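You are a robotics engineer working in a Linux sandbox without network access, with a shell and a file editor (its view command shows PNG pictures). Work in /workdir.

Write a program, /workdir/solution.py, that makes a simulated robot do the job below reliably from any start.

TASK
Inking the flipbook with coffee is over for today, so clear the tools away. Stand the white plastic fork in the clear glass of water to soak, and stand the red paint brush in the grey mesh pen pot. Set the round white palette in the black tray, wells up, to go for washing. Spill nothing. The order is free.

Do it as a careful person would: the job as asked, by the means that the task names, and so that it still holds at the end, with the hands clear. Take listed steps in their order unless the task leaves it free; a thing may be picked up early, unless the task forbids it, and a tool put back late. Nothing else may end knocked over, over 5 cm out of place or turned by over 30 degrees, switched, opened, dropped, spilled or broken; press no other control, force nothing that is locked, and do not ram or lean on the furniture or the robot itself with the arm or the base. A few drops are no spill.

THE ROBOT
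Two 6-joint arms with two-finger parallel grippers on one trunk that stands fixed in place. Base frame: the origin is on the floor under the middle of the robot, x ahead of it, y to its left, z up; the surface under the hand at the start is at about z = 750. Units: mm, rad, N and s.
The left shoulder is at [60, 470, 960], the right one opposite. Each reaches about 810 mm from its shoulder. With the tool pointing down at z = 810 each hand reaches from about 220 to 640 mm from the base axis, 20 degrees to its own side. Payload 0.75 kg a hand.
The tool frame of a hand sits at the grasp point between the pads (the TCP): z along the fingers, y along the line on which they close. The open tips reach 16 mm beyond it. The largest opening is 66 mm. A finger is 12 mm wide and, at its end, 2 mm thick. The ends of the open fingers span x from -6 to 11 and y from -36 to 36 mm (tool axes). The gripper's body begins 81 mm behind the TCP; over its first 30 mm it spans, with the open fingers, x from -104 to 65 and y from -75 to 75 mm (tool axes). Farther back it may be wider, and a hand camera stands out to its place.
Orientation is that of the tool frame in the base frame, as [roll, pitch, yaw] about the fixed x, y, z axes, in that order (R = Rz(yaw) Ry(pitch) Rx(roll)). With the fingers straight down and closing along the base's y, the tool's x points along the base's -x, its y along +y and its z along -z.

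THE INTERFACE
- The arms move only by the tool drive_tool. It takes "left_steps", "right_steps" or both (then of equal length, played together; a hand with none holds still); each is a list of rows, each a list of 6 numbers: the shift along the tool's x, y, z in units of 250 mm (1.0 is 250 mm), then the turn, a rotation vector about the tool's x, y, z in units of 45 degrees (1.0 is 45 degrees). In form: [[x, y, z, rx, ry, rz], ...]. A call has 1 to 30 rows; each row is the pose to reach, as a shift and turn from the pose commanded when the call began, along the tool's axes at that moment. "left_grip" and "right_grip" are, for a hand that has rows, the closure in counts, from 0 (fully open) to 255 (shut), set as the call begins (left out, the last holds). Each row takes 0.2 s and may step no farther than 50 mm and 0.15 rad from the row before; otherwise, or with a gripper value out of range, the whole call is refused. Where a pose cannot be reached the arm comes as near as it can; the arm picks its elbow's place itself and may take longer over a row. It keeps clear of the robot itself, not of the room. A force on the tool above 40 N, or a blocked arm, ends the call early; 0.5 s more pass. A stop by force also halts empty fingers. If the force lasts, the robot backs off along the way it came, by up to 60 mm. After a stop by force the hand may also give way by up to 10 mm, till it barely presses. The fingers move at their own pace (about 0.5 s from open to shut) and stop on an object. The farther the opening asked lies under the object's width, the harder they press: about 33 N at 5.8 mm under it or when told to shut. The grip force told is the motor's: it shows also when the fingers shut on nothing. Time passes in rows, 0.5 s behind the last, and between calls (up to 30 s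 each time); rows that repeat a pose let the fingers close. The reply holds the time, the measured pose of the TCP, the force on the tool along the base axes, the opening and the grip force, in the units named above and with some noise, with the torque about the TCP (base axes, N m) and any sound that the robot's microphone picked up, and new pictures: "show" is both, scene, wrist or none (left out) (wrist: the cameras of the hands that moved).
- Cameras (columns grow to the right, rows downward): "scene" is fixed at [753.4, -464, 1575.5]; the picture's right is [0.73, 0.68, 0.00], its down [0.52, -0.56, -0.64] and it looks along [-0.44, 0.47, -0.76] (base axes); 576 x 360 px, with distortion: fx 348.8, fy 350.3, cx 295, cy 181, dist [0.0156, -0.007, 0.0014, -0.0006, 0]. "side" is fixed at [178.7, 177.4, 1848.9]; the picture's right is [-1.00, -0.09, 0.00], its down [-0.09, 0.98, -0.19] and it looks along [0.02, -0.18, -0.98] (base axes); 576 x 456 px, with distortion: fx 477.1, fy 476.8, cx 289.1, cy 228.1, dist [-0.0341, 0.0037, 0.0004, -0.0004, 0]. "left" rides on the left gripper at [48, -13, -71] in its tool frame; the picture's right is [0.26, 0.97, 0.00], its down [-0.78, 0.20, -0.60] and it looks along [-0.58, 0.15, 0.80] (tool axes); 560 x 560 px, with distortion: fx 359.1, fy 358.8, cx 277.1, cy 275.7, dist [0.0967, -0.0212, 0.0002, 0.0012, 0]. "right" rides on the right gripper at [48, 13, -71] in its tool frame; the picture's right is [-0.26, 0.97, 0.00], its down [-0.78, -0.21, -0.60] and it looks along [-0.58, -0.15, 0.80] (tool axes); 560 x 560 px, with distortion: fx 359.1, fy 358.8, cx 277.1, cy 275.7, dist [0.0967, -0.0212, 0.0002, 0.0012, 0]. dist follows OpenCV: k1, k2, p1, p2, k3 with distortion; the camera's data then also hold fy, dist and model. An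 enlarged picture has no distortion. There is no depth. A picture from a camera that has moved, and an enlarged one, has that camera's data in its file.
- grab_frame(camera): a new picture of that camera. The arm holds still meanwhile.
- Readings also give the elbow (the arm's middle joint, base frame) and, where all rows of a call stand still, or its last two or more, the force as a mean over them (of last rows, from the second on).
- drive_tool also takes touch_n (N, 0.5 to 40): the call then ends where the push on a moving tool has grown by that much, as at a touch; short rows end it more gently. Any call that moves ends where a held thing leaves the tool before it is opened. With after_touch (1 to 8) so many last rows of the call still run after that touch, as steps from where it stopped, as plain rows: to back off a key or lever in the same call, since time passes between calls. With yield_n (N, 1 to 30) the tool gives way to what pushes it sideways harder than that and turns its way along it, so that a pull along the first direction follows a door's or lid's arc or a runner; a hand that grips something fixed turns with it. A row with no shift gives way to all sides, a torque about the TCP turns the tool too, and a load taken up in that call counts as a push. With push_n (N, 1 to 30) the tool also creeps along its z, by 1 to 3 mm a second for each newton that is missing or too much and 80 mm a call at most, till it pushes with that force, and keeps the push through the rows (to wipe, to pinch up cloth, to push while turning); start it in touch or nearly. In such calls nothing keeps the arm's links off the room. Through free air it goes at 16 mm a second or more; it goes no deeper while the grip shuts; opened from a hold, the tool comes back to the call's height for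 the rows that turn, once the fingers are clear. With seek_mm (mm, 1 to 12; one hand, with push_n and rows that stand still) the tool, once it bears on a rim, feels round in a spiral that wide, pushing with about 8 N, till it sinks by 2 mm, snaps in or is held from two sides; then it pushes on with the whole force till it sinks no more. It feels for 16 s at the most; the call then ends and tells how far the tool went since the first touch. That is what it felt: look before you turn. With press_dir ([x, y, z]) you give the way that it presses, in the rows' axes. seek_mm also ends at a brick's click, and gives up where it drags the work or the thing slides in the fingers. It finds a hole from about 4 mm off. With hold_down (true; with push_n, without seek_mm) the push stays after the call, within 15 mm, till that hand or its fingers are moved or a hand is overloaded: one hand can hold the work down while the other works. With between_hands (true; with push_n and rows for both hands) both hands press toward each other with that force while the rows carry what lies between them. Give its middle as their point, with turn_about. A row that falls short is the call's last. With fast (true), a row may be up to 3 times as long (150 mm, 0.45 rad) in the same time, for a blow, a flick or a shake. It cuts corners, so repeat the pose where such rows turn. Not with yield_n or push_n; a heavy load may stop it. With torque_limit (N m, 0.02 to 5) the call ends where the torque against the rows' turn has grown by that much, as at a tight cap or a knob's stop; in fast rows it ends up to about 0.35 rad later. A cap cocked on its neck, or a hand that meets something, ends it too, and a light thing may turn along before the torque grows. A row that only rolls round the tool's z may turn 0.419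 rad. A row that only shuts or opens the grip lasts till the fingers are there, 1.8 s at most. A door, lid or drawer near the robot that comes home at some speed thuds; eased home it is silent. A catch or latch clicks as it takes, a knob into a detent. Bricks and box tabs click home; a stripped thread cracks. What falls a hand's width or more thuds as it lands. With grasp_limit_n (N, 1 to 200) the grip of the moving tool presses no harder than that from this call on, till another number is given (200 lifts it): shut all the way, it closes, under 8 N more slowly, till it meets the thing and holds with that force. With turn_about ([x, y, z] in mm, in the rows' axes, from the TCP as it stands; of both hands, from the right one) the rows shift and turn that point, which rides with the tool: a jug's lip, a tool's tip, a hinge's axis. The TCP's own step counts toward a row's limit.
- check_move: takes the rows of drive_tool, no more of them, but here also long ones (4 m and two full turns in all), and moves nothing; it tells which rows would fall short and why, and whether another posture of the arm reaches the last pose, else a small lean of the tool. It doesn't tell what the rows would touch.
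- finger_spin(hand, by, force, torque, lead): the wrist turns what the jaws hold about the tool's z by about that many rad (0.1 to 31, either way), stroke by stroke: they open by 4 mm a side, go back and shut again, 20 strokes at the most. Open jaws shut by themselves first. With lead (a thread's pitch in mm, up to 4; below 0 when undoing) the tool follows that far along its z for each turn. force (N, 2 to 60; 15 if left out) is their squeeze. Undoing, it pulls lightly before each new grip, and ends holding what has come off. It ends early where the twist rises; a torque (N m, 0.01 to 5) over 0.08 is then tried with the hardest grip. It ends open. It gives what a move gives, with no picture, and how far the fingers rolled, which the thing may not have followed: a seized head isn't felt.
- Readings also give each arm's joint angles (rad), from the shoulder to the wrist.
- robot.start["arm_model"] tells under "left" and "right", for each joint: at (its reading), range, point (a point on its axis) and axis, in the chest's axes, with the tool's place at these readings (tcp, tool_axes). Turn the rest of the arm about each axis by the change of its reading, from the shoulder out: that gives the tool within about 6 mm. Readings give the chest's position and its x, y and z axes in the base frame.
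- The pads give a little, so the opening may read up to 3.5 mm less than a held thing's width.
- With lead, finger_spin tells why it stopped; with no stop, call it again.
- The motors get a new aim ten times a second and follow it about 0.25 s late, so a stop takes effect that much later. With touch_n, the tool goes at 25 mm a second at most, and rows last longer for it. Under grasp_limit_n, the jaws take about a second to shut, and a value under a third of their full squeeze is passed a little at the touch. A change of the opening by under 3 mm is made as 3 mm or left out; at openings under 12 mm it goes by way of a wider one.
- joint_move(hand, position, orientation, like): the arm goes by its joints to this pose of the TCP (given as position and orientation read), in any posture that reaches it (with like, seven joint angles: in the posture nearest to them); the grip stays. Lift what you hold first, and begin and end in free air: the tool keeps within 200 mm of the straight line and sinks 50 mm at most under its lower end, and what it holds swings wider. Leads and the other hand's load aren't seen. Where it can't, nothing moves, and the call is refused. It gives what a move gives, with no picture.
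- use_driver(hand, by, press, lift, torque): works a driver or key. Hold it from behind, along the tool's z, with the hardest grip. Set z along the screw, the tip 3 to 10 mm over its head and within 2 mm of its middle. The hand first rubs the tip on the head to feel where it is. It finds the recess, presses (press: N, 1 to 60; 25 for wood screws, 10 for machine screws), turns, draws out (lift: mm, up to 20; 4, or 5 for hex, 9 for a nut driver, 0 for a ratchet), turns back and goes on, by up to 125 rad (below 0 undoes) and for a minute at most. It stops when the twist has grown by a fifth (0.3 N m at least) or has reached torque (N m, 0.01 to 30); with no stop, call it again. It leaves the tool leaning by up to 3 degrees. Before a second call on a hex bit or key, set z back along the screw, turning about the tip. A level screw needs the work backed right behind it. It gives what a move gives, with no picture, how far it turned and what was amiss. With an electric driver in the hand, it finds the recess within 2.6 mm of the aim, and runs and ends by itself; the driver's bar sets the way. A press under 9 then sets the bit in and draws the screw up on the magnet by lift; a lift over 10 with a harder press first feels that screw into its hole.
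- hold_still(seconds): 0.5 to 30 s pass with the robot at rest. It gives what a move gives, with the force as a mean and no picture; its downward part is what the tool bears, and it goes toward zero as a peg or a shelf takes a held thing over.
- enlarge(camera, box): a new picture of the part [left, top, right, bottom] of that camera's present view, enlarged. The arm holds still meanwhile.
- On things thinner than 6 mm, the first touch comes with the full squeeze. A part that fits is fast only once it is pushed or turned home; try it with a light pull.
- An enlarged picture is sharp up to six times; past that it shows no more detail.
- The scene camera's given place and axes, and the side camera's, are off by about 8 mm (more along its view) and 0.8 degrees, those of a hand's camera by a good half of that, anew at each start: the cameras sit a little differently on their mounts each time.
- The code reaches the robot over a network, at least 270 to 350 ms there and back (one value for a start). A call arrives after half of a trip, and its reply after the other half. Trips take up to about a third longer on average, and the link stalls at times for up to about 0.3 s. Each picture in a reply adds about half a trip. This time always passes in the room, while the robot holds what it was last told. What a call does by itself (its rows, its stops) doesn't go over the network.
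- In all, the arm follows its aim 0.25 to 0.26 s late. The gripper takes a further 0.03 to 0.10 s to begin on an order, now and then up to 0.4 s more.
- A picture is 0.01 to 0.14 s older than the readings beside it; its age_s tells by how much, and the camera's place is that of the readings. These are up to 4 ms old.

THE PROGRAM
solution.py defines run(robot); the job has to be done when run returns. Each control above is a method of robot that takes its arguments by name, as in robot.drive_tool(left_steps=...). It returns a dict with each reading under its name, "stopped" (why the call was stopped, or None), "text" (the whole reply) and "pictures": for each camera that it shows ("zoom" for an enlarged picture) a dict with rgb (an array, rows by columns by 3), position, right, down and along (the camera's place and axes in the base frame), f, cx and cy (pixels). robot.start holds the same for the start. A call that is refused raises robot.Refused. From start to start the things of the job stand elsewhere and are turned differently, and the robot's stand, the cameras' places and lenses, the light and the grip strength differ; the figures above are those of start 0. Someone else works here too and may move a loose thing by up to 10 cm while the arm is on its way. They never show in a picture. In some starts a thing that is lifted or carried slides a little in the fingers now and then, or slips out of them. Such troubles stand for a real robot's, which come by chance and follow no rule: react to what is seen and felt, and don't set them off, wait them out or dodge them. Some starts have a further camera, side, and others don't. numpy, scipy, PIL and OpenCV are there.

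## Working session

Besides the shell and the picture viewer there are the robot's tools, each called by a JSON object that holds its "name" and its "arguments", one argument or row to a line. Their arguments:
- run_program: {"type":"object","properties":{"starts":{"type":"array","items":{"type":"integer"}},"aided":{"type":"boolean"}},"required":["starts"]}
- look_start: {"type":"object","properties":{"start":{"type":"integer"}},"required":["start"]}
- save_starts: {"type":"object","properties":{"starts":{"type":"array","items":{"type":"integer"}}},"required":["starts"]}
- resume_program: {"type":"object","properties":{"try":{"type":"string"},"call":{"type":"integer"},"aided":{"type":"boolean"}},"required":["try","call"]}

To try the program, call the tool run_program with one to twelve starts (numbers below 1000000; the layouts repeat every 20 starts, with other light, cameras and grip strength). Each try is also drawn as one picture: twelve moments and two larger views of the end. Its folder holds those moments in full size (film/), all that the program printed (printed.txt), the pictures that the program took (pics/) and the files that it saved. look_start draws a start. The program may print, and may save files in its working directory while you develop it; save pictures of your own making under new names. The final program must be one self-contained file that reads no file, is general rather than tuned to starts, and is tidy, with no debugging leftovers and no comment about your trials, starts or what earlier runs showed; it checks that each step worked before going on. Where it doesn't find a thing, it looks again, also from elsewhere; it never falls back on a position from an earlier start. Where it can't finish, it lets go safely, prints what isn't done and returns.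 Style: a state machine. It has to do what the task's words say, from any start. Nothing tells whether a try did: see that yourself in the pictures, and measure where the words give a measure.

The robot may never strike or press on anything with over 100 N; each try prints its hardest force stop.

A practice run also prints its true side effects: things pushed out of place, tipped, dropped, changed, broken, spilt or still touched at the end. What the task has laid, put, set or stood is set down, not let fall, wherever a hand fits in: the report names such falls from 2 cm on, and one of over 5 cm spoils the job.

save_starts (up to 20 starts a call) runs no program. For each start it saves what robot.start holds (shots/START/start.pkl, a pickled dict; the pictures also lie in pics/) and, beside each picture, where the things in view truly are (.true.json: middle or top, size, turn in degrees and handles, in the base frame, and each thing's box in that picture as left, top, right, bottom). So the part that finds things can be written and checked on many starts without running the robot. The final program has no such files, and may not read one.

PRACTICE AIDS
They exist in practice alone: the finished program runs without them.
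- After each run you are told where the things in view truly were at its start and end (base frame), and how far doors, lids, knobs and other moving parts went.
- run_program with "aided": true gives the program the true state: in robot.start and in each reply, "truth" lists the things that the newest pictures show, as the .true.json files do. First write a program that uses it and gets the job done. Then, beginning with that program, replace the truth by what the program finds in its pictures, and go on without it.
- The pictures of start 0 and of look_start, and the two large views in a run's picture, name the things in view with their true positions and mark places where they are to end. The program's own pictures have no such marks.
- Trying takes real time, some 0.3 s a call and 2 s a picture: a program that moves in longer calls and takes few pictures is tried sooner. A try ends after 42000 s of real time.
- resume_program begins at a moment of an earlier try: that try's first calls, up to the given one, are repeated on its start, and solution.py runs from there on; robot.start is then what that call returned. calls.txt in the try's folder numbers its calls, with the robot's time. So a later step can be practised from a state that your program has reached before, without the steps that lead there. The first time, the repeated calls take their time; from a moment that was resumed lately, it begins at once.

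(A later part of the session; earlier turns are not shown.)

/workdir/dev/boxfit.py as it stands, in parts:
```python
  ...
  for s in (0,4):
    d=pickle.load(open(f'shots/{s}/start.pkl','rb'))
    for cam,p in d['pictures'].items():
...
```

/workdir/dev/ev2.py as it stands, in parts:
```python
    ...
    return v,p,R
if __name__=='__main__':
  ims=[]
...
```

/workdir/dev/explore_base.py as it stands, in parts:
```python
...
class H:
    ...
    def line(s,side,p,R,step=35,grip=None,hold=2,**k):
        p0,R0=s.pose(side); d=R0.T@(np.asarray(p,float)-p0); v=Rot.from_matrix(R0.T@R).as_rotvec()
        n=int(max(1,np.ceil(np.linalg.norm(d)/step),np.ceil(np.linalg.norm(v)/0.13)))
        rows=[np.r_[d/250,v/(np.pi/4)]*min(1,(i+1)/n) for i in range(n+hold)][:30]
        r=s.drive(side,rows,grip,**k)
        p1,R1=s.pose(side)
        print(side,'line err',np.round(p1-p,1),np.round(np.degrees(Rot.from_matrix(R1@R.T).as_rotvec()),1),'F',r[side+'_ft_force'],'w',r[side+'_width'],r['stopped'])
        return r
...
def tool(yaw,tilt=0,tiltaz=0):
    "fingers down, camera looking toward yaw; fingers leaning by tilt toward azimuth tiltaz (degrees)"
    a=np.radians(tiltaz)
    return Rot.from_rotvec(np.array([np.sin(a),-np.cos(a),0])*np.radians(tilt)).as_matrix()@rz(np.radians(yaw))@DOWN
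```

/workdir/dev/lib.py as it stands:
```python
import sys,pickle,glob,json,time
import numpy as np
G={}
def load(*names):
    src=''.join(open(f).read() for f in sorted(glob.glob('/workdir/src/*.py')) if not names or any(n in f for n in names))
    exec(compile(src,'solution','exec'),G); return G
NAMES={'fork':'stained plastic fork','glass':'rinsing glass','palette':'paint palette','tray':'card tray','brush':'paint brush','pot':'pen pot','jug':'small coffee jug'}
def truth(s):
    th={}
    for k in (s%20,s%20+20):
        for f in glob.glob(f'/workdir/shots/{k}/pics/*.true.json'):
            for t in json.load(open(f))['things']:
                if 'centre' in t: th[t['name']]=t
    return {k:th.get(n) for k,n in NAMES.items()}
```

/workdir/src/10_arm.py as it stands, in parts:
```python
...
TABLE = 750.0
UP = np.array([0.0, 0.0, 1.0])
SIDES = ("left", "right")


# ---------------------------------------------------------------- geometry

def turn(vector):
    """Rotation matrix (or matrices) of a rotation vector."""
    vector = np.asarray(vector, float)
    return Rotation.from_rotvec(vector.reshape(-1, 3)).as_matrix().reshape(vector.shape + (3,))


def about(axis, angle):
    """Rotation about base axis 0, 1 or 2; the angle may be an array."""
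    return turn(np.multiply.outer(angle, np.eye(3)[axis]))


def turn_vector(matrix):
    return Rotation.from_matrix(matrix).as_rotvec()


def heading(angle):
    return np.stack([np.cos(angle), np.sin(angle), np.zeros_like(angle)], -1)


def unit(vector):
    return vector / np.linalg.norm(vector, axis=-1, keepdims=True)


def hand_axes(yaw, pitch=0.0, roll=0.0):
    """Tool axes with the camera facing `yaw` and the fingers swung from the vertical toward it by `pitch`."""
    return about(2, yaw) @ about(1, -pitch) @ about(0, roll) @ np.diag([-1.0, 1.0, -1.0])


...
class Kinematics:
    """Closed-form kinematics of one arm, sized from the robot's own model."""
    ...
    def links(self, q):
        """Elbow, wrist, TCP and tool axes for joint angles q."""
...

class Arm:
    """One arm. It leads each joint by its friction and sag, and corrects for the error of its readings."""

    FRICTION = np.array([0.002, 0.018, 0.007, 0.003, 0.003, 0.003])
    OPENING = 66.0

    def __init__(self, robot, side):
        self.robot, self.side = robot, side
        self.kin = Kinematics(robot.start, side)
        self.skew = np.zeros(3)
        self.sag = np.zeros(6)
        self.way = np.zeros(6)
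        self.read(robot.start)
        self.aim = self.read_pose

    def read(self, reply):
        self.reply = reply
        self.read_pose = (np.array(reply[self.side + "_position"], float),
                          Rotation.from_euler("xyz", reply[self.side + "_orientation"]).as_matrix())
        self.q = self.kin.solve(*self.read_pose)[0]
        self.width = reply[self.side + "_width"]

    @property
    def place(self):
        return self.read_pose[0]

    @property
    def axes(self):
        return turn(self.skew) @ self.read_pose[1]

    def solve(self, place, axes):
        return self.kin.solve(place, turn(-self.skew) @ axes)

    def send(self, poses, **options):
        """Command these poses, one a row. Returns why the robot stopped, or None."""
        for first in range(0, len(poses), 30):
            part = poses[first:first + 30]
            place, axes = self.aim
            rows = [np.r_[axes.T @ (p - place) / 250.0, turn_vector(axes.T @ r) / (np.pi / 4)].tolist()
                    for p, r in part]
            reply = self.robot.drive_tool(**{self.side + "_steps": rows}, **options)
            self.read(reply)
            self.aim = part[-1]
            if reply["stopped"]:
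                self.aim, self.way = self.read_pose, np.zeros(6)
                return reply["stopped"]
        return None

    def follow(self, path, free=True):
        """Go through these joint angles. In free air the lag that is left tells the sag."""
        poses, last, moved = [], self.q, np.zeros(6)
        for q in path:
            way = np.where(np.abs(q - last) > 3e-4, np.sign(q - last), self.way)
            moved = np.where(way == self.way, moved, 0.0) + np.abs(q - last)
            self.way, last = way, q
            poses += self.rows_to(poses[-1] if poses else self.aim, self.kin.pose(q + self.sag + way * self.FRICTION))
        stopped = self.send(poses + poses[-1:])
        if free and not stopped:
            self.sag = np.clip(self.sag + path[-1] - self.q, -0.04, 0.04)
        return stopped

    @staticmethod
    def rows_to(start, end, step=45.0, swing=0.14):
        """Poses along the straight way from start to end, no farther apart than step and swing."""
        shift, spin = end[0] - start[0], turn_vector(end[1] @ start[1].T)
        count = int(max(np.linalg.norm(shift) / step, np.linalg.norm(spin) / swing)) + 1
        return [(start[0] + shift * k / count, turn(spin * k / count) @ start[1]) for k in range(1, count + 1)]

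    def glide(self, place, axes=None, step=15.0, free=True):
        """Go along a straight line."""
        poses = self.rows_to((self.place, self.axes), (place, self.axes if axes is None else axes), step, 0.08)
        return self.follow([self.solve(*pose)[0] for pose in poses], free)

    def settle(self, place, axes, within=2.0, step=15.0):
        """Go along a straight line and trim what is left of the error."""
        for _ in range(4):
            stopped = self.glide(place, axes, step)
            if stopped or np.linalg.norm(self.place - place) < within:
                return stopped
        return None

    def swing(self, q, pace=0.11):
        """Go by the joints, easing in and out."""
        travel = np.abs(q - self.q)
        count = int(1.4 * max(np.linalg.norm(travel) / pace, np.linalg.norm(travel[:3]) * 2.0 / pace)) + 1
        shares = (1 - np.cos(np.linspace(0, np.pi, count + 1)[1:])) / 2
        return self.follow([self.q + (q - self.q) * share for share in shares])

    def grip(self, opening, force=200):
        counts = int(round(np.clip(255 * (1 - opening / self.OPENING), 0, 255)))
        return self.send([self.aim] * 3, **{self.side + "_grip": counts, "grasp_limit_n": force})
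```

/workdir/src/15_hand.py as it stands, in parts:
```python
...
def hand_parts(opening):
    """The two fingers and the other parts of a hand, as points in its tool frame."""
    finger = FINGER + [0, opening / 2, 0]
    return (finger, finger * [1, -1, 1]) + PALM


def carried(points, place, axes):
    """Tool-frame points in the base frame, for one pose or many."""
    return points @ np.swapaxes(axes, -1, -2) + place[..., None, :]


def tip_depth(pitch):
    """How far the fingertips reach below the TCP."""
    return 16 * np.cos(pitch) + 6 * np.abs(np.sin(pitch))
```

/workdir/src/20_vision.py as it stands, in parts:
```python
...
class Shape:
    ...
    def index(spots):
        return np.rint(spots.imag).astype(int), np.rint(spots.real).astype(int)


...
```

View /workdir/dev/g.png

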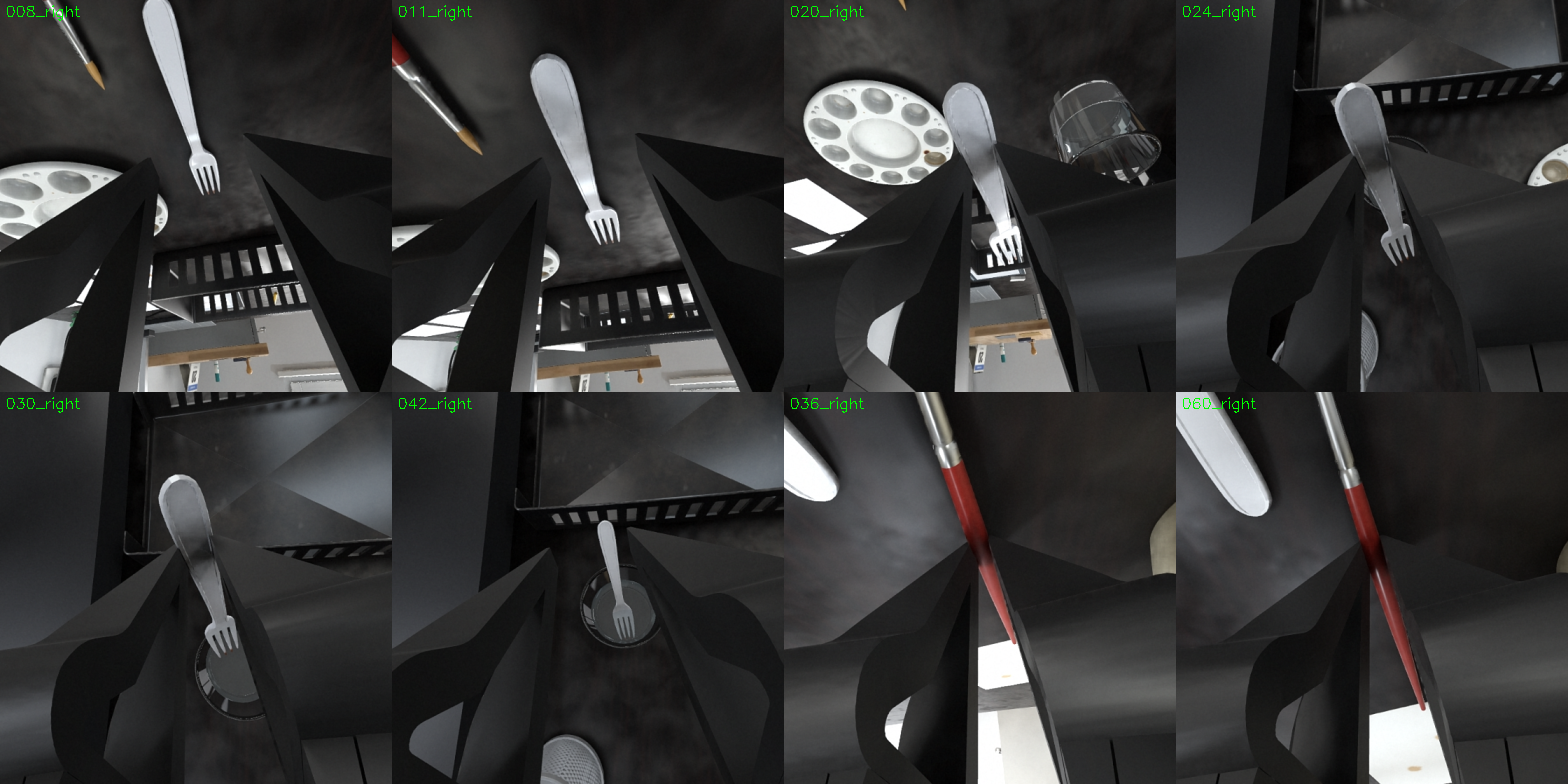

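```bash
cd /workdir && df -h . | tail -1 && python - <<'E'
p='src/10_arm.py';s=open(p).read()
i=s.index('class Arm:')
s=s[:i]+'''class Arm:
    """One arm. It leads each joint by its friction and sag, and corrects for the error of its readings."""

    FRICTION = np.array([0.002, 0.018, 0.007, 0.003, 0.003, 0.003])
    FOREARM = np.array([[0, 0, -35], [25, 0, -20], [-25, 0, -20], [0, 25, -20], [0, -25, -20]])

    def __init__(self, robot, side):
        self.robot, self.side = robot, side
        self.kin = Kinematics(robot.start, side)
        self.skew = np.zeros(3)
        self.sag = np.zeros(6)
        self.way = np.zeros(6)
        self.read(robot.start)
        self.aim = self.read_pose

    def read(self, reply):
        self.read_pose = (np.array(reply[self.side + "_position"], float),
                          Rotation.from_euler("xyz", reply[self.side + "_orientation"]).as_matrix())
        self.q = self.kin.solve(*self.read_pose)[0]
        self.width = reply[self.side + "_width"]

    @property
    def place(self):
        return self.read_pose[0]

    @property
    def axes(self):
        return turn(self.skew) @ self.read_pose[1]

    def solve(self, place, axes):
        return self.kin.solve(place, turn(-self.skew) @ axes)

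    def pose(self, q):
        place, axes = self.kin.pose(q)
        return place, turn(self.skew) @ axes

    def within_reach(self, place, axes):
        """The place, drawn toward the shoulder as far as the arm's length demands."""
        wrist = place - self.kin.hand * (turn(-self.skew) @ axes)[..., 2] - self.kin.shoulder
        most = np.sqrt(np.maximum(self.kin.REACH ** 2 - wrist[..., 2:] ** 2, 0))
        return place - wrist * [1, 1, 0] * np.maximum(1 - most / np.linalg.norm(wrist[..., :2], axis=-1, keepdims=True), 0)

    def body(self, q, points):
        """These tool-frame points and the forearm's underside in the base frame, for joint angles q."""
        elbow, wrist = self.kin.links(q)[:2]
        forearm = np.linspace(wrist, elbow, 9, axis=-2)
        return np.concatenate([carried(points, *self.pose(q))] + [forearm + side for side in self.FOREARM], -2)

    def send(self, poses, **options):
        """Command these poses, one a row."""
        for first in range(0, len(poses), 30):
            part = poses[first:first + 30]
            place, axes = self.aim
            rows = [np.r_[axes.T @ (p - place) / 250.0, turn_vector(axes.T @ r) / (np.pi / 4)].tolist()
                    for p, r in part]
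            reply = self.robot.drive_tool(**{self.side + "_steps": rows}, **options)
            self.read(reply)
            self.aim = part[-1]
            if reply["stopped"]:
                self.aim, self.way = self.read_pose, np.zeros(6)
                raise Trouble(f"the {self.side} arm stopped: {reply['stopped']}")

    def follow(self, path, free=True):
        """Go through these joint angles. In free air the lag that is left tells the sag."""
        poses, last = [], self.q
        for q in path:
            self.way, last = np.where(np.abs(q - last) > 3e-4, np.sign(q - last), self.way), q
            poses += self.rows_to(poses[-1] if poses else self.aim, self.kin.pose(q + self.sag + self.way * self.FRICTION))
        self.send(poses + poses[-1:])
        if free:
            self.sag = np.clip(self.sag + path[-1] - self.q, -0.04, 0.04)

    @staticmethod
    def rows_to(start, end, step=45.0, swing=0.14):
        """Poses along the straight way from start to end, no farther apart than step and swing."""
        shift, spin = end[0] - start[0], turn_vector(end[1] @ start[1].T)
        count = int(max(np.linalg.norm(shift) / step, np.linalg.norm(spin) / swing)) + 1
        return [(start[0] + shift * k / count, turn(spin * k / count) @ start[1]) for k in range(1, count + 1)]

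    def glide(self, place, axes=None, step=15.0, free=True):
        """Go along a straight line."""
        poses = self.rows_to((self.place, self.axes), (place, self.axes if axes is None else axes), step, 0.08)
        self.follow([self.solve(*pose)[0] for pose in poses], free)

    def settle(self, place, axes, step=15.0):
        """Go along a straight line and trim what is left of the error."""
        for _ in range(3):
            self.glide(place, axes, step)
            if np.linalg.norm(self.place - place) < 2.0:
                return

    def swing(self, path, pace=0.11):
        """Go along a path of joint angles, easing in and out."""
        steps = np.abs(np.diff(path, axis=0))
        way = np.r_[0, np.maximum(np.linalg.norm(steps, axis=1), 2 * np.linalg.norm(steps[:, :3], axis=1)).cumsum()]
        if way[-1] > 0.02:
            stations = way[-1] * (1 - np.cos(np.linspace(0, np.pi, int(1.4 * way[-1] / pace) + 3)[1:])) / 2
            self.follow(np.column_stack([np.interp(stations, way, joint) for joint in path.T]))

    def touch_down(self, place, axes, doubt=11.0):
        """Feel for a surface that should stop the TCP at this place. Returns the place at which it does."""
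        self.settle(place + doubt * UP, axes, 6.0)
        for depth in np.arange(3.0 - doubt, doubt + 9.0, 3.0):
            self.glide(place - depth * UP, axes, free=False)
            if self.place[2] - (place[2] - depth) > 4.0:
                return np.append(place[:2], self.place[2])
        raise Trouble("no surface was felt under the hand")

    def grip(self, opening):
        self.send([self.aim] * 4, **{self.side + "_grip": int(round(255 * (1 - opening / WIDE_OPEN)))})
'''
s=s.replace('''SIDES = ("left", "right")
''','''SIDES = ("left", "right")
WIDE_OPEN = 66.0


class Trouble(Exception):
    """A step did not go as planned."""
''')
open(p,'w').write(s)
E
cat > src/30_plan.py <<'E'


# ---------------------------------------------------------------- the desk and the plans

Stick = namedtuple("Stick", "half grips widths opening")
STICKS = {"fork": Stick(76.0, (124.0, 112.0, 134.0), (2.0, 17.0), 34.0),
          "brush": Stick(92.5, (114.0, 122.0), (3.0, 9.0), 30.0)}
HOMES = {"fork": "glass", "brush": "pot", "palette": "tray"}
POSTS = {"pot": (42.0, 99.0), "glass": (41.0, 93.0), "jug": (33.0, 81.0), "palette": (80.0, 14.0)}
AREA = np.array([[200.0, -470.0], [740.0, 500.0]])
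CUP_FLOOR = TABLE + 7.0
TRAY_FLOOR = TABLE + 4.0
TRAY_INSIDE = np.array([165.0, 120.0])
COMPASS = np.radians(np.arange(0.0, 360.0, 10.0))


class Desk:
    """Where the things are. A stick's yaw points to the end that goes down into its cup."""

    def __init__(self):
        self.places, self.yaws, self.standing = {}, {}, {}

    def posts(self):
        """Everything but the tray as upright cylinders: (name, place, radius, top)."""
        for name, place in self.places.items():
            if name in POSTS:
                yield name, place, POSTS[name][0], TABLE + POSTS[name][1]
            if name == "jug":
                yield name, place + 44 * heading(self.yaws[name]), 18.0, TABLE + 72
            if name in STICKS:
                for along in np.linspace(-1, 1, 11) * STICKS[name].half:
                    yield name, place + along * heading(self.yaws[name]), 7.0, TABLE + 10
        for name, (foot, top) in self.standing.items():
            for point in np.linspace(foot, top, 9)[5:] + self.places[HOMES[name]]:
                yield name, point, 18.0, point[2] + 8

    def outside_tray(self, points):
        """How far points lie outside the tray's inner walls, as seen from above."""
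        return (np.abs((points - self.places["tray"]) @ about(2, self.yaws["tray"]))[..., :2] - TRAY_INSIDE).max(-1)

    def clearance(self, points, ignore=()):
        """How far a set of points (or each of many) keeps from the things, the robot's platform and the wall."""
        x, y, z = np.moveaxis(points.astype(np.float32), -1, 0)
        gaps = [(x - 177.0, 834.0), (790.0 - x, 3000.0)]
        gaps += [(np.hypot(x - float(place[0]), y - float(place[1])) - radius, float(top))
                 for name, place, radius, top in self.posts() if name not in ignore]
        if "tray" in self.places:
            gaps.append((np.abs(self.outside_tray(points) - 4) - 4, TABLE + 66))
        return np.min([np.where(np.minimum(out, z - top) > 0, np.hypot(out, z - top), np.maximum(out, z - top)).min(-1)
                       for out, top in gaps], axis=0)


def cost_of(desk, arm, places, axes, points, ignore=(), margin=0.0, near=None):
    """What speaks against each pose: little room in the joints or around the points, and the way from `near`."""
    q, room = arm.solve(places, axes)
    cost, able = np.full(room.shape, np.inf), room > 0
    if able.any():
        clear = desk.clearance(arm.body(q[able], points), ignore) - margin
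        cost[able] = np.where(clear > 1, np.exp((10 - np.maximum(clear, 0)) / 8), np.inf)
    way = 0.0 if near is None else 0.15 * np.linalg.norm(q - near, axis=-1)
    return cost + np.exp(-np.maximum(room, 0) / 0.1) + way


def cheapest(cost):
    return np.unravel_index(cost.argmin(), cost.shape)


class Hold:
    """A way to have a thing between the fingers; `points` outline the thing in the tool frame."""

    def __init__(self, name, pitch, opening, widths, points, fault):
        self.name, self.pitch, self.opening, self.widths, self.points, self.fault = name, pitch, opening, widths, points, fault
        self.hand = np.vstack(hand_parts(opening))

    def at_thing(self, desk, twist):
        return self.on_table(desk.places[self.name], desk.yaws[self.name], twist)

    def pick(self, desk, arm):
        """The cost of the best way to take the thing, and the hand's twist against the thing for it."""
        places, axes = self.at_thing(desk, self.TWISTS)
        cost = cost_of(desk, arm, places, axes, self.hand, [self.name]) + self.TWIST_COSTS + self.fault
        cost[arm.solve(places + 35 * UP, axes)[1] < -0.08] = np.inf
        return cost.min(), self.TWISTS[cost.argmin()]

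    def costs(self, desk, arm, middles, near=None):
        """The cost of having the thing in hand on the table, for each place of its middle and each yaw."""
        places, axes = self.on_table(middles[:, None], COMPASS)
        cost = cost_of(desk, arm, places, axes, np.vstack([self.hand, self.points]), [self.name], 6.0, near)
        return np.where(arm.solve(places + 35 * UP, axes)[1] < 0, np.inf, cost)


class StickHold(Hold):
    """A stick between the pads, with a length ahead of the camera: of its lower end, or of its upper if reversed."""

    PAD = np.array([1.0, 0.0, 13.0])
    LEAN = np.radians(25.0)
    TWISTS = np.radians([0.0, -8.0, 8.0, -15.0, 15.0])
    TWIST_COSTS = 6 * np.abs(TWISTS)
    LIFT = 1.0

    def __init__(self, name, pitch, length, reverse=0.0):
        stick = STICKS[name]
        self.length, self.reverse = length, reverse
        self.way = np.array([-np.cos(pitch), 0.0, np.sin(pitch)])
        self.tip = self.PAD + length * self.way
        fault = (np.degrees(pitch) - 14) ** 2 / 700 + min(abs(length - stick.grips[0]) / 25, 0.6)
        super().__init__(name, pitch, stick.opening, stick.widths,
                         np.linspace(self.tip, self.tip - 2 * stick.half * self.way, 13), fault)

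    def on_table(self, place, yaw, twist=0.0):
        """The hand's pose with the stick lying at this place and yaw, and the fingertips on the table."""
        axes = hand_axes(yaw + self.reverse + twist, self.pitch)
        pad = place + (STICKS[self.name].half - self.length) * heading(yaw + self.reverse)
        return (pad - axes @ self.PAD) * [1, 1, 0] + (TABLE + tip_depth(self.pitch)) * UP, axes

    def in_cup(self, cup, yaw):
        """The hand's pose with the stick leaning through the middle of the cup, its tip just over the floor."""
        axes = hand_axes(yaw, self.pitch + self.LEAN - np.pi / 2)
        tip = cup * [1, 1, 0] + 38 * np.tan(self.LEAN) * heading(yaw) + (CUP_FLOOR + 4) * UP
        return tip - axes @ self.tip, axes

    def at_rest(self, yaw):
        """Foot and top of the stick, from the middle of its cup's base, once it has sunk against the rim."""
        foot = 30 * heading(yaw) + (CUP_FLOOR - TABLE) * UP
        return foot, foot + 2 * STICKS[self.name].half * unit(88 * UP - 66 * heading(yaw))

    def drop(self, desk, arm, near=None):
        """The cost of the best way to stand the stick in its cup, and the hand's pose for it."""
        cup = HOMES[self.name]
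        places, axes = self.in_cup(desk.places[cup], COMPASS)
        cost = cost_of(desk, arm, places, axes, self.hand, [self.name, cup], 6.0, near)
        for shift in (60 * UP, 125 * UP, -45 * axes[..., 2]):
            cost += cost_of(desk, arm, places + shift, axes, self.hand, [self.name, cup]) / 3
        tops = desk.places[cup] + np.array([self.at_rest(yaw)[1] for yaw in COMPASS])
        for other in {"glass", "pot"} & set(desk.places) - {cup}:
            cost += np.exp((60 - np.linalg.norm((tops - desk.places[other])[:, :2], axis=1)) / 35)
        if "tray" in desk.places:
            cost += np.exp(-np.maximum(desk.outside_tray(tops), -20) / 35) / 2
        return cost.min(), (places[cost.argmin()], axes[cost.argmin()])


class PaletteHold(Hold):
    """The palette's ring of wells between the fingers, with its middle to one side of the tool."""

    RING = 59.0
    TWISTS = COMPASS
    TWIST_COSTS = 0.0
    LIFT = 3.0

    def __init__(self, pitch, side):
        self.side = side
        flat = np.vstack([80 * heading(COMPASS), 40 * heading(COMPASS[::3])])
        flat += [0.0, self.RING * side, 3 - tip_depth(pitch)]
        super().__init__("palette", pitch, WIDE_OPEN, (35.0, 47.0), flat @ hand_axes(0.0, pitch), (np.degrees(pitch) / 40) ** 2)

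    def on_table(self, place, yaw, twist=0.0):
        """The hand's pose with the palette's middle at this place, and the fingertips on the table."""
        axes = hand_axes(yaw + twist, self.pitch)
        return (place - self.RING * self.side * axes[..., 1]) * [1, 1, 0] + (TABLE + tip_depth(self.pitch)) * UP, axes

    def drop(self, desk, arm, near=None):
        """The cost of the best way to set the palette in the tray, and the hand's pose for it."""
        offsets = np.array([(along, across, 0.0) for along in (-50, -25, 0, 25, 50) for across in (-14, 0, 14)])
        middles = desk.places["tray"] + offsets @ about(2, desk.yaws["tray"]).T
        cost = self.costs(desk, arm, middles, near)
        places, axes = self.on_table(middles[:, None], COMPASS)
        cost[arm.solve(places + 110 * UP, axes)[1] < -0.03] = np.inf
        spot, yaw = cheapest(cost)
        return cost.min(), (places[spot, yaw] + (TRAY_FLOOR - TABLE) * UP, axes[yaw])


Plan = namedtuple("Plan", "cost arm hold twist relay")
NO_PLAN = Plan(np.inf, None, None, None, False)


def holds(name, relay=False):
    """The holds from which a thing can be put in its place; for a relay, all by which it can be lifted."""
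    if name == "palette":
        return [PaletteHold(pitch, side) for pitch in np.radians([0, 12, 22, 30, 37]) for side in (-1, 1)]
    if relay:
        return [StickHold(name, pitch, length, reverse) for pitch in np.radians([-36, -24, -12, 0, 12, 24, 36])
                for length in (115.0, 90.0, 65.0, 45.0) for reverse in (0.0, np.pi)]
    return [StickHold(name, pitch, length) for pitch in np.radians([-20, -12, -4, 4, 12, 20, 28, 36])
            for length in STICKS[name].grips]


def picks(desk, arms, name, relay=False):
    """All ways to take a thing, the cheapest first, each with its joint angles."""
    ways = []
    for arm in arms:
        for hold in holds(name, relay):
            cost, twist = hold.pick(desk, arm)
            if np.isfinite(cost):
                ways.append((Plan(cost, arm, hold, twist, relay), arm.solve(*hold.at_thing(desk, twist))[0]))
    return sorted(ways, key=lambda way: way[0].cost)


def onward_costs(desk, arms, name):
    """Free spots on the table near a thing, and the cost of doing its job from each spot and yaw."""
    steps = np.arange(-240.0, 241.0, 30.0)
    spots = desk.places[name] + np.array([(x, y, 0.0) for x in steps for y in steps])
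    spots = spots[((spots[:, :2] > AREA[0] + 90) & (spots[:, :2] < AREA[1] - 110)).all(1)]
    free = desk.clearance(spots[:, None], [name]) > (85.0 if name == "palette" else 40.0)
    spots = spots[free & (desk.outside_tray(spots) > 0 if "tray" in desk.places else True)]
    onward = np.full((len(spots), len(COMPASS)), 30.0)
    usual = holds(name)[4:] if name == "palette" else [StickHold(name, np.radians(16), STICKS[name].grips[0])]
    for arm in arms:
        for hold in usual:
            onward = np.minimum(onward, hold.costs(desk, arm, spots) + hold.fault + hold.drop(desk, arm)[0])
    if name == "palette":
        onward = onward.min(1, keepdims=True)
    return spots, onward + np.linalg.norm(spots - desk.places[name], axis=1)[:, None] / 300


def set_aside(desk, arm, hold, spots, onward, near):
    """The cost of the best way to lay a held thing on the table again, and the hand's pose for it."""
    cost = hold.costs(desk, arm, spots, near) + onward
    if not cost.size:
        return np.inf, None
    spot, yaw = cheapest(cost)
    return cost.min(), hold.on_table(spots[spot], COMPASS[yaw])


def plan_job(desk, arms, name):
    """The best plan for a thing: straight to its place, or else by way of a spot where it is easier to take."""
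    best = NO_PLAN
    for plan, q in picks(desk, arms, name):
        if plan.cost < best.cost:
            best = min(best, plan._replace(cost=plan.cost + plan.hold.drop(desk, plan.arm, q)[0]), key=lambda p: p.cost)
    if best.cost > 5.0:
        spots, onward = onward_costs(desk, arms, name)
        for plan, q in picks(desk, arms, name, relay=True)[:6]:
            cost = plan.cost + 1.5 + set_aside(desk, plan.arm, plan.hold, spots, onward, q)[0]
            best = min(best, plan._replace(cost=cost), key=lambda p: p.cost)
    return best


def route(desk, arm, place, axes, points, level=None):
    """Three paths of joint angles to a pose: up, across and down, no higher than needed.

    With `level`, the hand keeps that pitch all the way.
    """
    def upright(start, axes, height):
        places = np.linspace(start, np.append(start[:2], max(start[2], height)), 6)
        return arm.solve(np.vstack([start, arm.within_reach(places[1:], axes)]), axes)[0]

    for height in np.arange(min(arm.place[2], place[2]), 1100.0, 20.0).tolist() + [1100.0]:
        up, down = upright(arm.place, arm.axes, height), upright(place, axes, height)[::-1]
        across = np.linspace(up[-1], down[0], 40)
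        if level is not None:
            places, frames = arm.pose(across)
            frames = hand_axes(np.arctan2(-frames[:, 0, 1], frames[:, 1, 1]), level)
            places[:, 2] = np.linspace(places[0, 2], places[-1, 2], len(places))
            across = arm.solve(arm.within_reach(places, frames), frames)[0]
        body = arm.body(across, points)
        if min(desk.clearance(body).min(), body[..., 2].min() - TABLE) > 24.0:
            break
    return up, across, down


def viewpoint(desk, arm, target, sight, distance, points, near, avoid=()):
    """A pose from which the hand's camera has the target on a line of sight (origin, direction in the tool frame)."""
    yaw, pitch, roll = np.meshgrid(COMPASS[::2], np.radians(np.arange(-60, 41, 12)), np.radians([-30, -15, 0, 15, 30]))
    axes = hand_axes(yaw.ravel(), pitch.ravel(), roll.ravel())
    rays = axes @ sight[1]
    cameras = target - distance * rays
    places = cameras - axes @ sight[0]
    able = (rays[:, 2] < -0.55) & (places[:, 2] < 1100.0)
    cost = cost_of(desk, arm, places[able], axes[able], points, (), 25.0, near) + 6 * (1 + rays[able, 2])
    for camera in avoid:
        cost += 3 * np.exp(-np.linalg.norm(cameras[able] - camera, axis=1) / 90)
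    return np.min(cost, initial=np.inf), (places[able][cost.argmin()], axes[able][cost.argmin()]) if able.any() else None
E
cat > dev/pl1.py <<'E'
from lib import *
g=load('10_','15_','20_','30_'); globals().update(g)
np.set_printoptions(precision=0,suppress=True,linewidth=200)
class Rb: pass
def world(s):
    r=Rb();r.start=pickle.load(open(f'shots/{s}/start.pkl','rb'));arms=[Arm(r,k) for k in SIDES]
    for a in arms: put(a,np.array([260,-470*a.kin.sign,1080.]),hand_axes(0.))
    T=truth(s);d=Desk()
    T['jug']=dict(centre=[T['tray']['centre'][0]+190-6,T['tray']['centre'][1]-470+14,0],yaw=-65)
    for n,t in T.items(): d.places[n]=np.array([*t['centre'][:2],750.]);d.yaws[n]=0. if n=='palette' else np.radians(t['yaw']+180*(n=='fork')+90*(n=='tray'))
    return d,arms
def put(a,p,R): a.read_pose=(p,R);a.q=a.solve(p,R)[0]
def yaw_of(R): return np.arctan2(-R[0,1],R[1,1])
def play(d,arms):
    todo=['palette','fork','brush'];line=''
    for k in range(6):
        if not todo: break
        plans={n:plan_job(d,arms,n) for n in todo}
        n=min(todo,key=lambda n:plans[n].cost-1.5*(n=='palette'));p=plans[n];h=p.hold
        if not np.isfinite(p.cost): line+=' | FAIL %s'%todo;break
        pl,ax=h.at_thing(d,p.twist);put(p.arm,pl,ax);cl=d.clearance(p.arm.body(p.arm.q,h.hand),[n])
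        c,(p2,a2)=set_aside(d,p.arm,h,*onward_costs(d,arms,n),p.arm.q) if p.relay else h.drop(d,p.arm,p.arm.q)
        old=d.places.pop(n)
        up,ac,dn=route(d,p.arm,p2+(125 if n!='palette' and not p.relay else 15)*UP,a2,np.vstack([h.hand,h.points]),h.pitch if n=='palette' else None)
        P=np.vstack([up,ac,dn]);room=np.minimum(P-p.arm.kin.low,p.arm.kin.high-P).min()
        line+=' | %s%s %.1f %s p%.0f cl%.0f y%.0f>%.0f z%.0f'%(n[0],'R'*p.relay,p.cost,p.arm.side[0],np.degrees(h.pitch),cl,np.degrees(yaw_of(ax)),np.degrees(yaw_of(a2)),p.arm.pose(ac)[0][:,2].max())
        if n!='palette' and h.length!=STICKS[n].grips[0]: line+=' L%.0f'%h.length
        if room<0 or np.abs(np.diff(P,axis=0)).max()>.3: line+=' !room%.2f j%.2f'%(room,np.abs(np.diff(P,axis=0)).max())
        mid=carried(h.points,p2,a2).mean(0)*[1,1,0]+750*UP
        if p.relay:
            d.places[n]=mid;line+=' to%s'%mid[:2]
            if n!='palette': d.yaws[n]=yaw_of(a2)-h.reverse
        else:
            todo.remove(n)
            if n=='palette': d.places[n]=mid
            else: d.standing[n]=h.at_rest(yaw_of(a2))
    return line
if __name__=='__main__':
  for s in range(20):
    d,arms=world(s);t=time.time()
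    print('%2d'%s,play(d,arms),'%.1fs'%(time.time()-t))
E
python dev/pl1.py
```

```text
/dev/vda        252G  2.1G   80G   3% /
 0  | f 0.7 r p12 cl21 y86>-160 z1005 | b 2.5 r p4 cl5 y-81>-30 z995 | pR 5.5 r p37 cl53 y70>90 z806 to[489. -25.] | p 1.9 l p30 cl19 y-50>-120 z927 5.0s
 1  | b 2.2 r p4 cl9 y-0>-30 z995 | f 2.2 r p4 cl14 y-79>-50 z1013 L134 | pR 8.5 r p30 cl42 y70>140 z887 to[470. -85.] | p 3.4 l p37 cl9 y-90>-90 z886 3.6s
 2  | b 0.5 r p20 cl31 y89>120 z998 | p 2.6 l p37 cl18 y-50>-70 z866 | f 1.5 l p4 cl16 y-89>-130 z1004 0.7s
 3  | f 0.6 r p12 cl32 y84>-160 z1005 | b 0.9 r p4 cl17 y-114>-50 z995 | FAIL ['palette'] 2.3s
 4  | b 1.6 r p20 cl9 y-90>-20 z998 | f 0.6 r p12 cl23 y90>180 z1005 | pR 32.5 r p22 cl35 y-10>-20 z807 to[523. -87.] | pR 31.9 r p12 cl38 y-20>-20 z807 to[523. -87.] | pR 31.9 r p12 cl38 y-20>-20 z807 to[523. -87.] | pR 31.9 r p12 cl38 y-20>-20 z807 to[523. -87.] 10.4s
 5  | p 1.1 l p12 cl27 y-90>-90 z867 | b 1.2 r p4 cl26 y-63>-40 z995 | f 1.8 l p4 cl16 y-70>20 z993 L112 1.1s
 6  | b 1.3 r p4 cl36 y-102>-20 z995 | p 2.8 l p37 cl19 y-50>-70 z866 | f 3.1 r p28 cl31 y86>-70 z1008 0.5s
 7  | b 0.5 r p12 cl33 y-83>-20 z996 | f 3.3 r p36 cl10 y93>180 z1018 L134 | pR 4.8 r p30 cl42 y70>130 z807 to[476. -34.] | p 1.2 l p22 cl34 y-0>70 z867 4.3s
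 8  | b 0.8 r p20 cl19 y172>160 z998 | p 2.5 l p30 cl19 y-70>-90 z867 | f 1.4 l p4 cl18 y-79>30 z1004 0.7s
 9  | p 2.3 l p30 cl18 y-50>110 z867 | b 1.1 r p-4 cl27 y-127>-40 z993 | f 1.3 l p12 cl10 y-87>180 z1005 0.7s
10  | b 1.6 r p4 cl9 y-89>-40 z995 | fR 4.0 r p36 cl18 y79>90 z806 L115 to[ 460. -244.] | f 0.4 r p12 cl50 y-90>-70 z1005 | pR 33.2 r p30 cl50 y60>70 z807 to[591. -91.] | pR 32.7 r p30 cl38 y70>70 z807 to[591. -91.] | pR 32.7 r p30 cl38 y70>70 z807 to[591. -91.] 11.5s
11  | p 2.5 l p37 cl19 y-50>-90 z866 | f 1.2 l p4 cl18 y-91>50 z1004 | b 1.3 r p28 cl18 y8>100 z999 0.7s
12  | f 0.4 r p20 cl52 y86>170 z1007 | b 0.5 r p12 cl67 y-72>-20 z996 | pR 6.3 r p37 cl74 y60>80 z806 to[545. -23.] | p 2.5 l p37 cl29 y-60>-90 z866 3.8s
13  | b 1.0 r p12 cl29 y180>-10 z996 | f 1.9 l p4 cl16 y-59>60 z1004 | pR 5.4 r p37 cl35 y10>-0 z806 to[507. -33.] | p 2.0 l p30 cl30 y-70>-90 z867 3.6s
14  | f 1.7 r p12 cl8 y95>-30 z1005 | b 2.6 r p28 cl11 y-97>-10 z1006 L122 | pR 4.3 r p30 cl74 y70>90 z807 to[483. -37.] | p 1.6 l p22 cl34 y-80>-100 z867 3.8s
15  | p 1.8 l p30 cl43 y-60>-90 z867 | b 0.6 r p20 cl31 y-102>-30 z998 | f 1.5 l p-4 cl17 y38>10 z1002 0.9s
16  | p 2.1 l p37 cl37 y-60>-70 z866 | b 1.2 r p4 cl62 y-128>-80 z995 | f 3.8 l p-4 cl12 y84>20 z1002 0.8s
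17  | p 2.2 r p30 cl36 y60>80 z867 | f 0.7 r p20 cl20 y88>160 z1007 | b 0.9 r p20 cl19 y-91>-30 z998 0.9s
18  | p 1.1 l p22 cl37 y-50>-80 z867 | b 1.0 r p4 cl40 y174>-40 z995 | fR 7.8 l p24 cl5 y-58>20 z887 L45 to[465. 177.] | f 0.8 l p4 cl25 y-160>180 z1004 2.8s
19  | b 0.7 r p12 cl19 y-91>-30 z996 | p 2.4 l p30 cl27 y-50>110 z867 | f 1.4 r p20 cl11 y87>-160 z1007 0.8s
```

```bash
cd /workdir && cat > dev/pl2.py <<'E'
from pl1 import *
for s in (3,4,10,1,0):
    d,arms=world(s);n='palette'
    print(s,{k:v[:2].tolist() for k,v in d.places.items()})
    del d.places['fork'],d.places['brush']
    for arm in arms:
        out=[]
        for pitch in (22,30,37,42):
          for side in(-1,1):
            h=PaletteHold(np.radians(pitch),side)
            pl,ax=h.at_thing(d,COMPASS);q,room=arm.solve(pl,ax);H=arm.body(q,h.hand)
            cl=d.clearance(H,[n]);k=np.argmax(np.minimum(room*100,cl-5))
            out.append('p%d s%d y%d room %.2f cl %.0f'%(pitch,side,k*10,room[k],cl[k]))
        print('   ',arm.side[0],' | '.join(out))
a=arms[0].kin;print(a.upper,a.fore,a.hand,a.low,a.high)
E
python dev/pl2.py; grep -h "F \[" runs/008*/printed.txt | cut -c1-150 | head -30
```

```text
3 {'fork': [428.0, -76.0], 'glass': [420.0, 62.0], 'palette': [590.0, 45.0], 'tray': [370.0, 260.0], 'brush': [445.0, -263.0], 'pot': [290.0, -240.0], 'jug': [554.0, -196.0]}
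    l p22 s-1 y0 room -0.05 cl 1 | p22 s1 y270 room -0.07 cl -2 | p30 s-1 y350 room 0.03 cl 0 | p30 s1 y310 room -0.00 cl -1 | p37 s-1 y320 room 0.00 cl 0 | p37 s1 y330 room -0.05 cl 8 | p42 s-1 y310 room -0.03 cl 2 | p42 s1 y330 room -0.01 cl 6
    r p22 s-1 y80 room -0.64 cl -10 | p22 s1 y10 room -0.64 cl 43 | p30 s-1 y70 room -0.44 cl -9 | p30 s1 y10 room -0.44 cl 42 | p37 s-1 y60 room -0.30 cl -20 | p37 s1 y30 room -0.30 cl 50 | p42 s-1 y70 room -0.19 cl -9 | p42 s1 y20 room -0.19 cl 45
4 {'fork': [430.0, -126.0], 'glass': [327.0, -38.0], 'palette': [553.0, -57.0], 'tray': [370.0, 210.0], 'brush': [470.0, -263.0], 'pot': [261.0, -216.0], 'jug': [554.0, -246.0]}
    l p22 s-1 y350 room -0.47 cl -2 | p22 s1 y270 room -0.47 cl 31 | p30 s-1 y350 room -0.28 cl 3 | p30 s1 y290 room -0.28 cl 32 | p37 s-1 y340 room -0.13 cl 0 | p37 s1 y290 room -0.13 cl 32 | p42 s-1 y340 room -0.08 cl 2 | p42 s1 y290 room -0.08 cl 31
    r p22 s-1 y80 room 0.12 cl 51 | p22 s1 y0 room 0.12 cl 28 | p30 s-1 y70 room 0.17 cl 44 | p30 s1 y0 room 0.16 cl 29 | p37 s-1 y80 room 0.18 cl 51 | p37 s1 y0 room 0.18 cl 30 | p42 s-1 y80 room 0.18 cl 51 | p42 s1 y0 room 0.18 cl 32
10 {'fork': [490.0, -34.0], 'glass': [387.0, -30.0], 'palette': [621.0, -91.0], 'tray': [420.0, 210.0], 'brush': [508.0, -282.0], 'pot': [272.0, -264.0], 'jug': [604.0, -246.0]}
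    l p22 s-1 y350 room -1.18 cl -4 | p22 s1 y280 room -1.18 cl -6 | p30 s-1 y350 room -0.98 cl -4 | p30 s1 y280 room -0.98 cl 2 | p37 s-1 y340 room -0.80 cl 1 | p37 s1 y290 room -0.80 cl 1 | p42 s-1 y340 room -0.69 cl 1 | p42 s1 y290 room -0.69 cl 6
    r p22 s-1 y70 room -0.04 cl 58 | p22 s1 y0 room -0.04 cl 3 | p30 s-1 y60 room 0.04 cl 50 | p30 s1 y350 room 0.03 cl 5 | p37 s-1 y60 room 0.09 cl 41 | p37 s1 y350 room 0.06 cl 7 | p42 s-1 y60 room 0.10 cl 37 | p42 s1 y350 room 0.06 cl 8
1 {'fork': [445.0, -107.0], 'glass': [339.0, -135.0], 'palette': [590.0, -55.0], 'tray': [370.0, 160.0], 'brush': [598.0, -201.0], 'pot': [259.0, -245.0], 'jug': [554.0, -296.0]}
    l p22 s-1 y350 room -0.71 cl -2 | p22 s1 y280 room -0.71 cl 1 | p30 s-1 y350 room -0.51 cl -4 | p30 s1 y280 room -0.51 cl -4 | p37 s-1 y340 room -0.33 cl -2 | p37 s1 y290 room -0.33 cl -0 | p42 s-1 y340 room -0.26 cl -2 | p42 s1 y290 room -0.26 cl -3
    r p22 s-1 y80 room -0.02 cl 59 | p22 s1 y0 room -0.01 cl 72 | p30 s-1 y70 room 0.06 cl 42 | p30 s1 y10 room 0.06 cl 64 | p37 s-1 y60 room 0.10 cl 27 | p37 s1 y10 room 0.10 cl 64 | p42 s-1 y70 room 0.11 cl 40 | p42 s1 y10 room 0.11 cl 64
0 {'fork': [429.0, -185.0], 'glass': [343.0, 46.0], 'palette': [579.0, -25.0], 'tray': [370.0, 260.0], 'brush': [481.0, -248.0], 'pot': [231.0, -105.0], 'jug': [554.0, -196.0]}
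    l p22 s-1 y350 room -0.42 cl 12 | p22 s1 y280 room -0.42 cl 43 | p30 s-1 y350 room -0.22 cl 14 | p30 s1 y290 room -0.22 cl 54 | p37 s-1 y340 room -0.10 cl 11 | p37 s1 y290 room -0.10 cl 48 | p42 s-1 y340 room -0.05 cl 5 | p42 s1 y290 room -0.06 cl 44
    r p22 s-1 y80 room -0.08 cl 54 | p22 s1 y0 room -0.09 cl 7 | p30 s-1 y70 room 0.01 cl 63 | p30 s1 y0 room 0.00 cl 8 | p37 s-1 y70 room 0.06 cl 53 | p37 s1 y0 room 0.04 cl 7 | p42 s-1 y70 room 0.08 cl 47 | p42 s1 y0 room 0.05 cl 9
305.8948348697637 299.97228205285904 199.82287156379275 [-3. -2.  0. -2.  0. -3.] [3. 1. 3. 2. 2. 3.]
go t 11.6 [ 258.6  472.4 1080.3] [-1.4  2.4  0.3] F [11.2 -1.6  6.7] w 66.0 0.1  
  down t 24.5 [ 546.3 -110.6  770.3] [1.9 3.4 6.3] F [-20.  -17.1   6.5] w 66.0 0.1  
  eased t 30.3 [ 544.6 -113.4  774.8] [0.2 0.6 4.5] F [-17.3 -13.8   3.7] w 66.0 0.1  
  shut t 32.1 [ 544.8 -113.6  774.4]  F [-14.9 -12.4   3.7] w 8.1 26.7  
  up t 34.9 [ 543.9 -113.7  797.3]  F [-5.7 -5.1 -6.5] w 7.6 26.6  
  shaken t 41.1 [ 542.5 -125.4  796.8]  F [22.7 19.4 -6.2] w 7.6 26.7  
  down t 60.0 [576.4 -84.1 771.6] [1.3 1.3 7.7] F [-14.6 -13.4   9.3] w 65.5 0.2  
  eased t 64.3 [575.3 -85.8 775.5] [ 0.2 -0.4  3.9] F [-3.2 -3.3 -6.9] w 65.5 0.1  
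  shut t 65.9 [576.3 -83.8 778.1]  F [-6.3 -6.   0.5] w 40.9 27.0  
  up t 68.7 [574.9 -85.4 799. ]  F [17.9 15.7 -9.5] w 40.9 26.5  
  shaken t 75.0 [572.9 -96.4 797.5]  F [20.5 19.1 -7.2] w 40.9 27.2  
  down t 93.5 [579.9 -78.8 771.9] [3.3 1.2 8.6] F [-12.5 -12.    9.5] w 66.0 0.0  
  eased t 99.6 [578.9 -78.9 778.1] [2.3 1.1 6.2] F [ 5.   4.6 -7.7] w 66.0 0.2  
  shut t 101.2 [579.8 -78.3 779.3]  F [ 5.1  5.1 -2.2] w 40.5 27.6  
  up t 104.0 [574.9 -81.6 800.7]  F [ 9.2  7.9 -8.7] w 40.5 27.0  
  shaken t 110.2 [576.  -88.7 802.7]  F [17.5 16.9 -7.9] w 40.5 27.1  
  down t 130.0 [556.8 -71.1 770.3] [ 4.4 -0.1  6.3] F [4.  3.6 8.5] w 65.8 0.1  
  eased t 131.2 [553.9 -71.7 770.7] [ 1.5 -0.7  0.4] F [22.6 18.5 -6.3] w 66.0 0.1  
  shut t 132.9 [552.9 -70.4 772.1]  F [27.4 24.5  0. ] w 40.7 27.0  
  up t 135.6 [551.7 -71.3 793.4]  F [-5.4 -5.  -8. ] w 40.5 26.2  
  shaken t 142.5 [544.5 -81.5 775.6]  F [25.1 24.5 -0.6] w 40.7 26.5  
  down t 160.0 [550.9 -62.5 770.4] [1.5 3.  6.4] F [-12.2 -12.2   6.4] w 65.5 0.0  
  eased t 166.2 [549.1 -65.2 780. ] [-0.3  0.3  9.6] F [-7.4 -7.1 -5.8] w 65.5 0.1  
  shut t 167.8 [549.3 -64.6 781.7]  F [-4.6 -4.6  0.4] w 39.8 26.7  
  up t 170.6 [547.8 -66.2 801.3]  F [ 1.8  1.4 -7.9] w 39.8 25.9  
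  shaken t 177.0 [547.1 -76.5 797.4]  F [24.8 22.6 -4. ] w 0.0 20.4  
  down t 196.2 [564.5 -38.1 772.2] [1.4 0.3 8.3] F [-11.7 -11.8   8.1] w 65.8 0.1  
  eased t 202.1 [563.4 -36.6 778.2] [0.3 1.8 6. ] F [-14.4 -14.9   5.4] w 65.8 0.1  
  shut t 204.8 [564.8 -37.2 777.9]  F [-15.8 -17.1   4.4] w 39.6 12.8  
  up t 207.6 [560.2 -40.1 794.8]  F [15.2 14.8 -8.4] w 39.6 12.7  
```

```bash
cd /workdir && python - <<'E'
p='src/30_plan.py';s=open(p).read()
a=s.index('    def __init__(self, pitch, side):');b=s.index('    def drop(self, desk, arm, near=None):\n        """The cost of the best way to set the palette')
s=s[:a]+'''    def __init__(self, pitch, side, cant=0.0):
        self.frame = about(0, cant) @ hand_axes(0.0, pitch)
        self.middle = np.array([0.0, self.RING * side + 10 * np.sin(cant), -tip_depth(pitch) - 33 * abs(np.sin(cant))])
        flat = np.vstack([80 * heading(COMPASS), 40 * heading(COMPASS[::3])]) + self.middle + 3 * UP
        fault = (np.degrees(pitch) / 40) ** 2 + 12 * abs(cant)
        super().__init__("palette", pitch, WIDE_OPEN, (35.0, 47.0), flat @ self.frame, fault)

    def on_table(self, place, yaw, twist=0.0):
        """The hand's pose with the palette's middle at this place, and the fingertips on the table."""
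        spin = about(2, yaw + twist)
        return place - spin @ self.middle, spin @ self.frame

'''+s[b:]
s=s.replace('''[PaletteHold(pitch, side) for pitch in np.radians([0, 12, 22, 30, 37]) for side in (-1, 1)]''','''[PaletteHold(pitch, side, cant) for cant in np.radians([0, -6, 6]) for pitch in np.radians([22, 30, 37, 12, 0])
                for side in (-1, 1)]''')
open(p,'w').write(s)
E
cat > dev/pl2.py <<'E'
from pl1 import *
F=np.radians(np.arange(0,360,5.))
def best(d,arm,place):
    out=[]
    for h in holds('palette'):
        pl,ax=h.on_table(place,F);q,room=arm.solve(pl,ax);ok=room>0
        if ok.any():
            cl=d.clearance(arm.body(q[ok],h.hand),['palette']);k=cl.argmax()
            out.append((round(cl[k]),round(np.degrees(h.pitch)),round(np.degrees(np.arcsin(h.frame[2,1]))),int(np.sign(h.middle[1])),round(np.degrees(F[ok][k]))))
    return sorted(out)[::-1][:4]
for s,spots in ((3,[(590,46)]),(4,[(493,-27),(523,-27),(493,-57)]),(10,[(531,-31),(561,-1),(591,-1),(531,-61)]),(1,[(470,-85),(500,-55)])):
    d,arms=world(s);n='palette'
    del d.places['fork'],d.places['brush']
    for p in spots:
        p=np.array([*p,750.]);print(s,p,'free',d.clearance(p[None],['palette']).round(),best(d,arms[0],p))
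E
python dev/pl2.py
```

```text
3 [590.  46. 750.] free 86.0 [(2, 22, -6, -1, 355), (1, 37, 0, -1, 320), (1, 37, -6, -1, 335), (1, 30, 6, -1, 340)]
4 [493. -27. 750.] free 109.0 [(11, 22, 0, 1, 260), (11, 0, -6, -1, 50), (10, 12, 6, 1, 250), (9, 30, -6, 1, 275)]
4 [523. -27. 750.] free 109.0 [(18, 37, -6, 1, 290), (17, 30, 0, 1, 285), (15, 22, 6, 1, 265), (14, 37, 0, 1, 285)]
4 [493. -57. 750.] free 126.0 [(12, 30, 6, 1, 250), (11, 30, -6, -1, 10), (10, 37, -6, -1, 10), (9, 37, 6, 1, 255)]
10 [531. -31. 750.] free 103.0 [(-1, 37, 6, 1, 255), (-2, 37, 0, -1, 0), (-3, 37, 6, -1, 325), (-3, 37, -6, -1, 330)]
10 [561.  -1. 750.] free 83.0 [(1, 30, 6, 1, 265), (0, 37, 6, 1, 270), (0, 37, -6, 1, 290), (0, 37, -6, -1, 5)]
10 [591.  -1. 750.] free 83.0 []
10 [531. -61. 750.] free 106.0 []
1 [470. -85. 750.] free 99.0 [(9, 37, 6, 1, 270), (9, 37, 0, 1, 270), (7, 30, 6, 1, 270), (-1, 37, -6, 1, 280)]
1 [500. -55. 750.] free 87.0 [(11, 37, -6, 1, 305), (6, 37, 0, 1, 300), (6, 30, 6, 1, 290), (5, 37, 6, 1, 295)]
```

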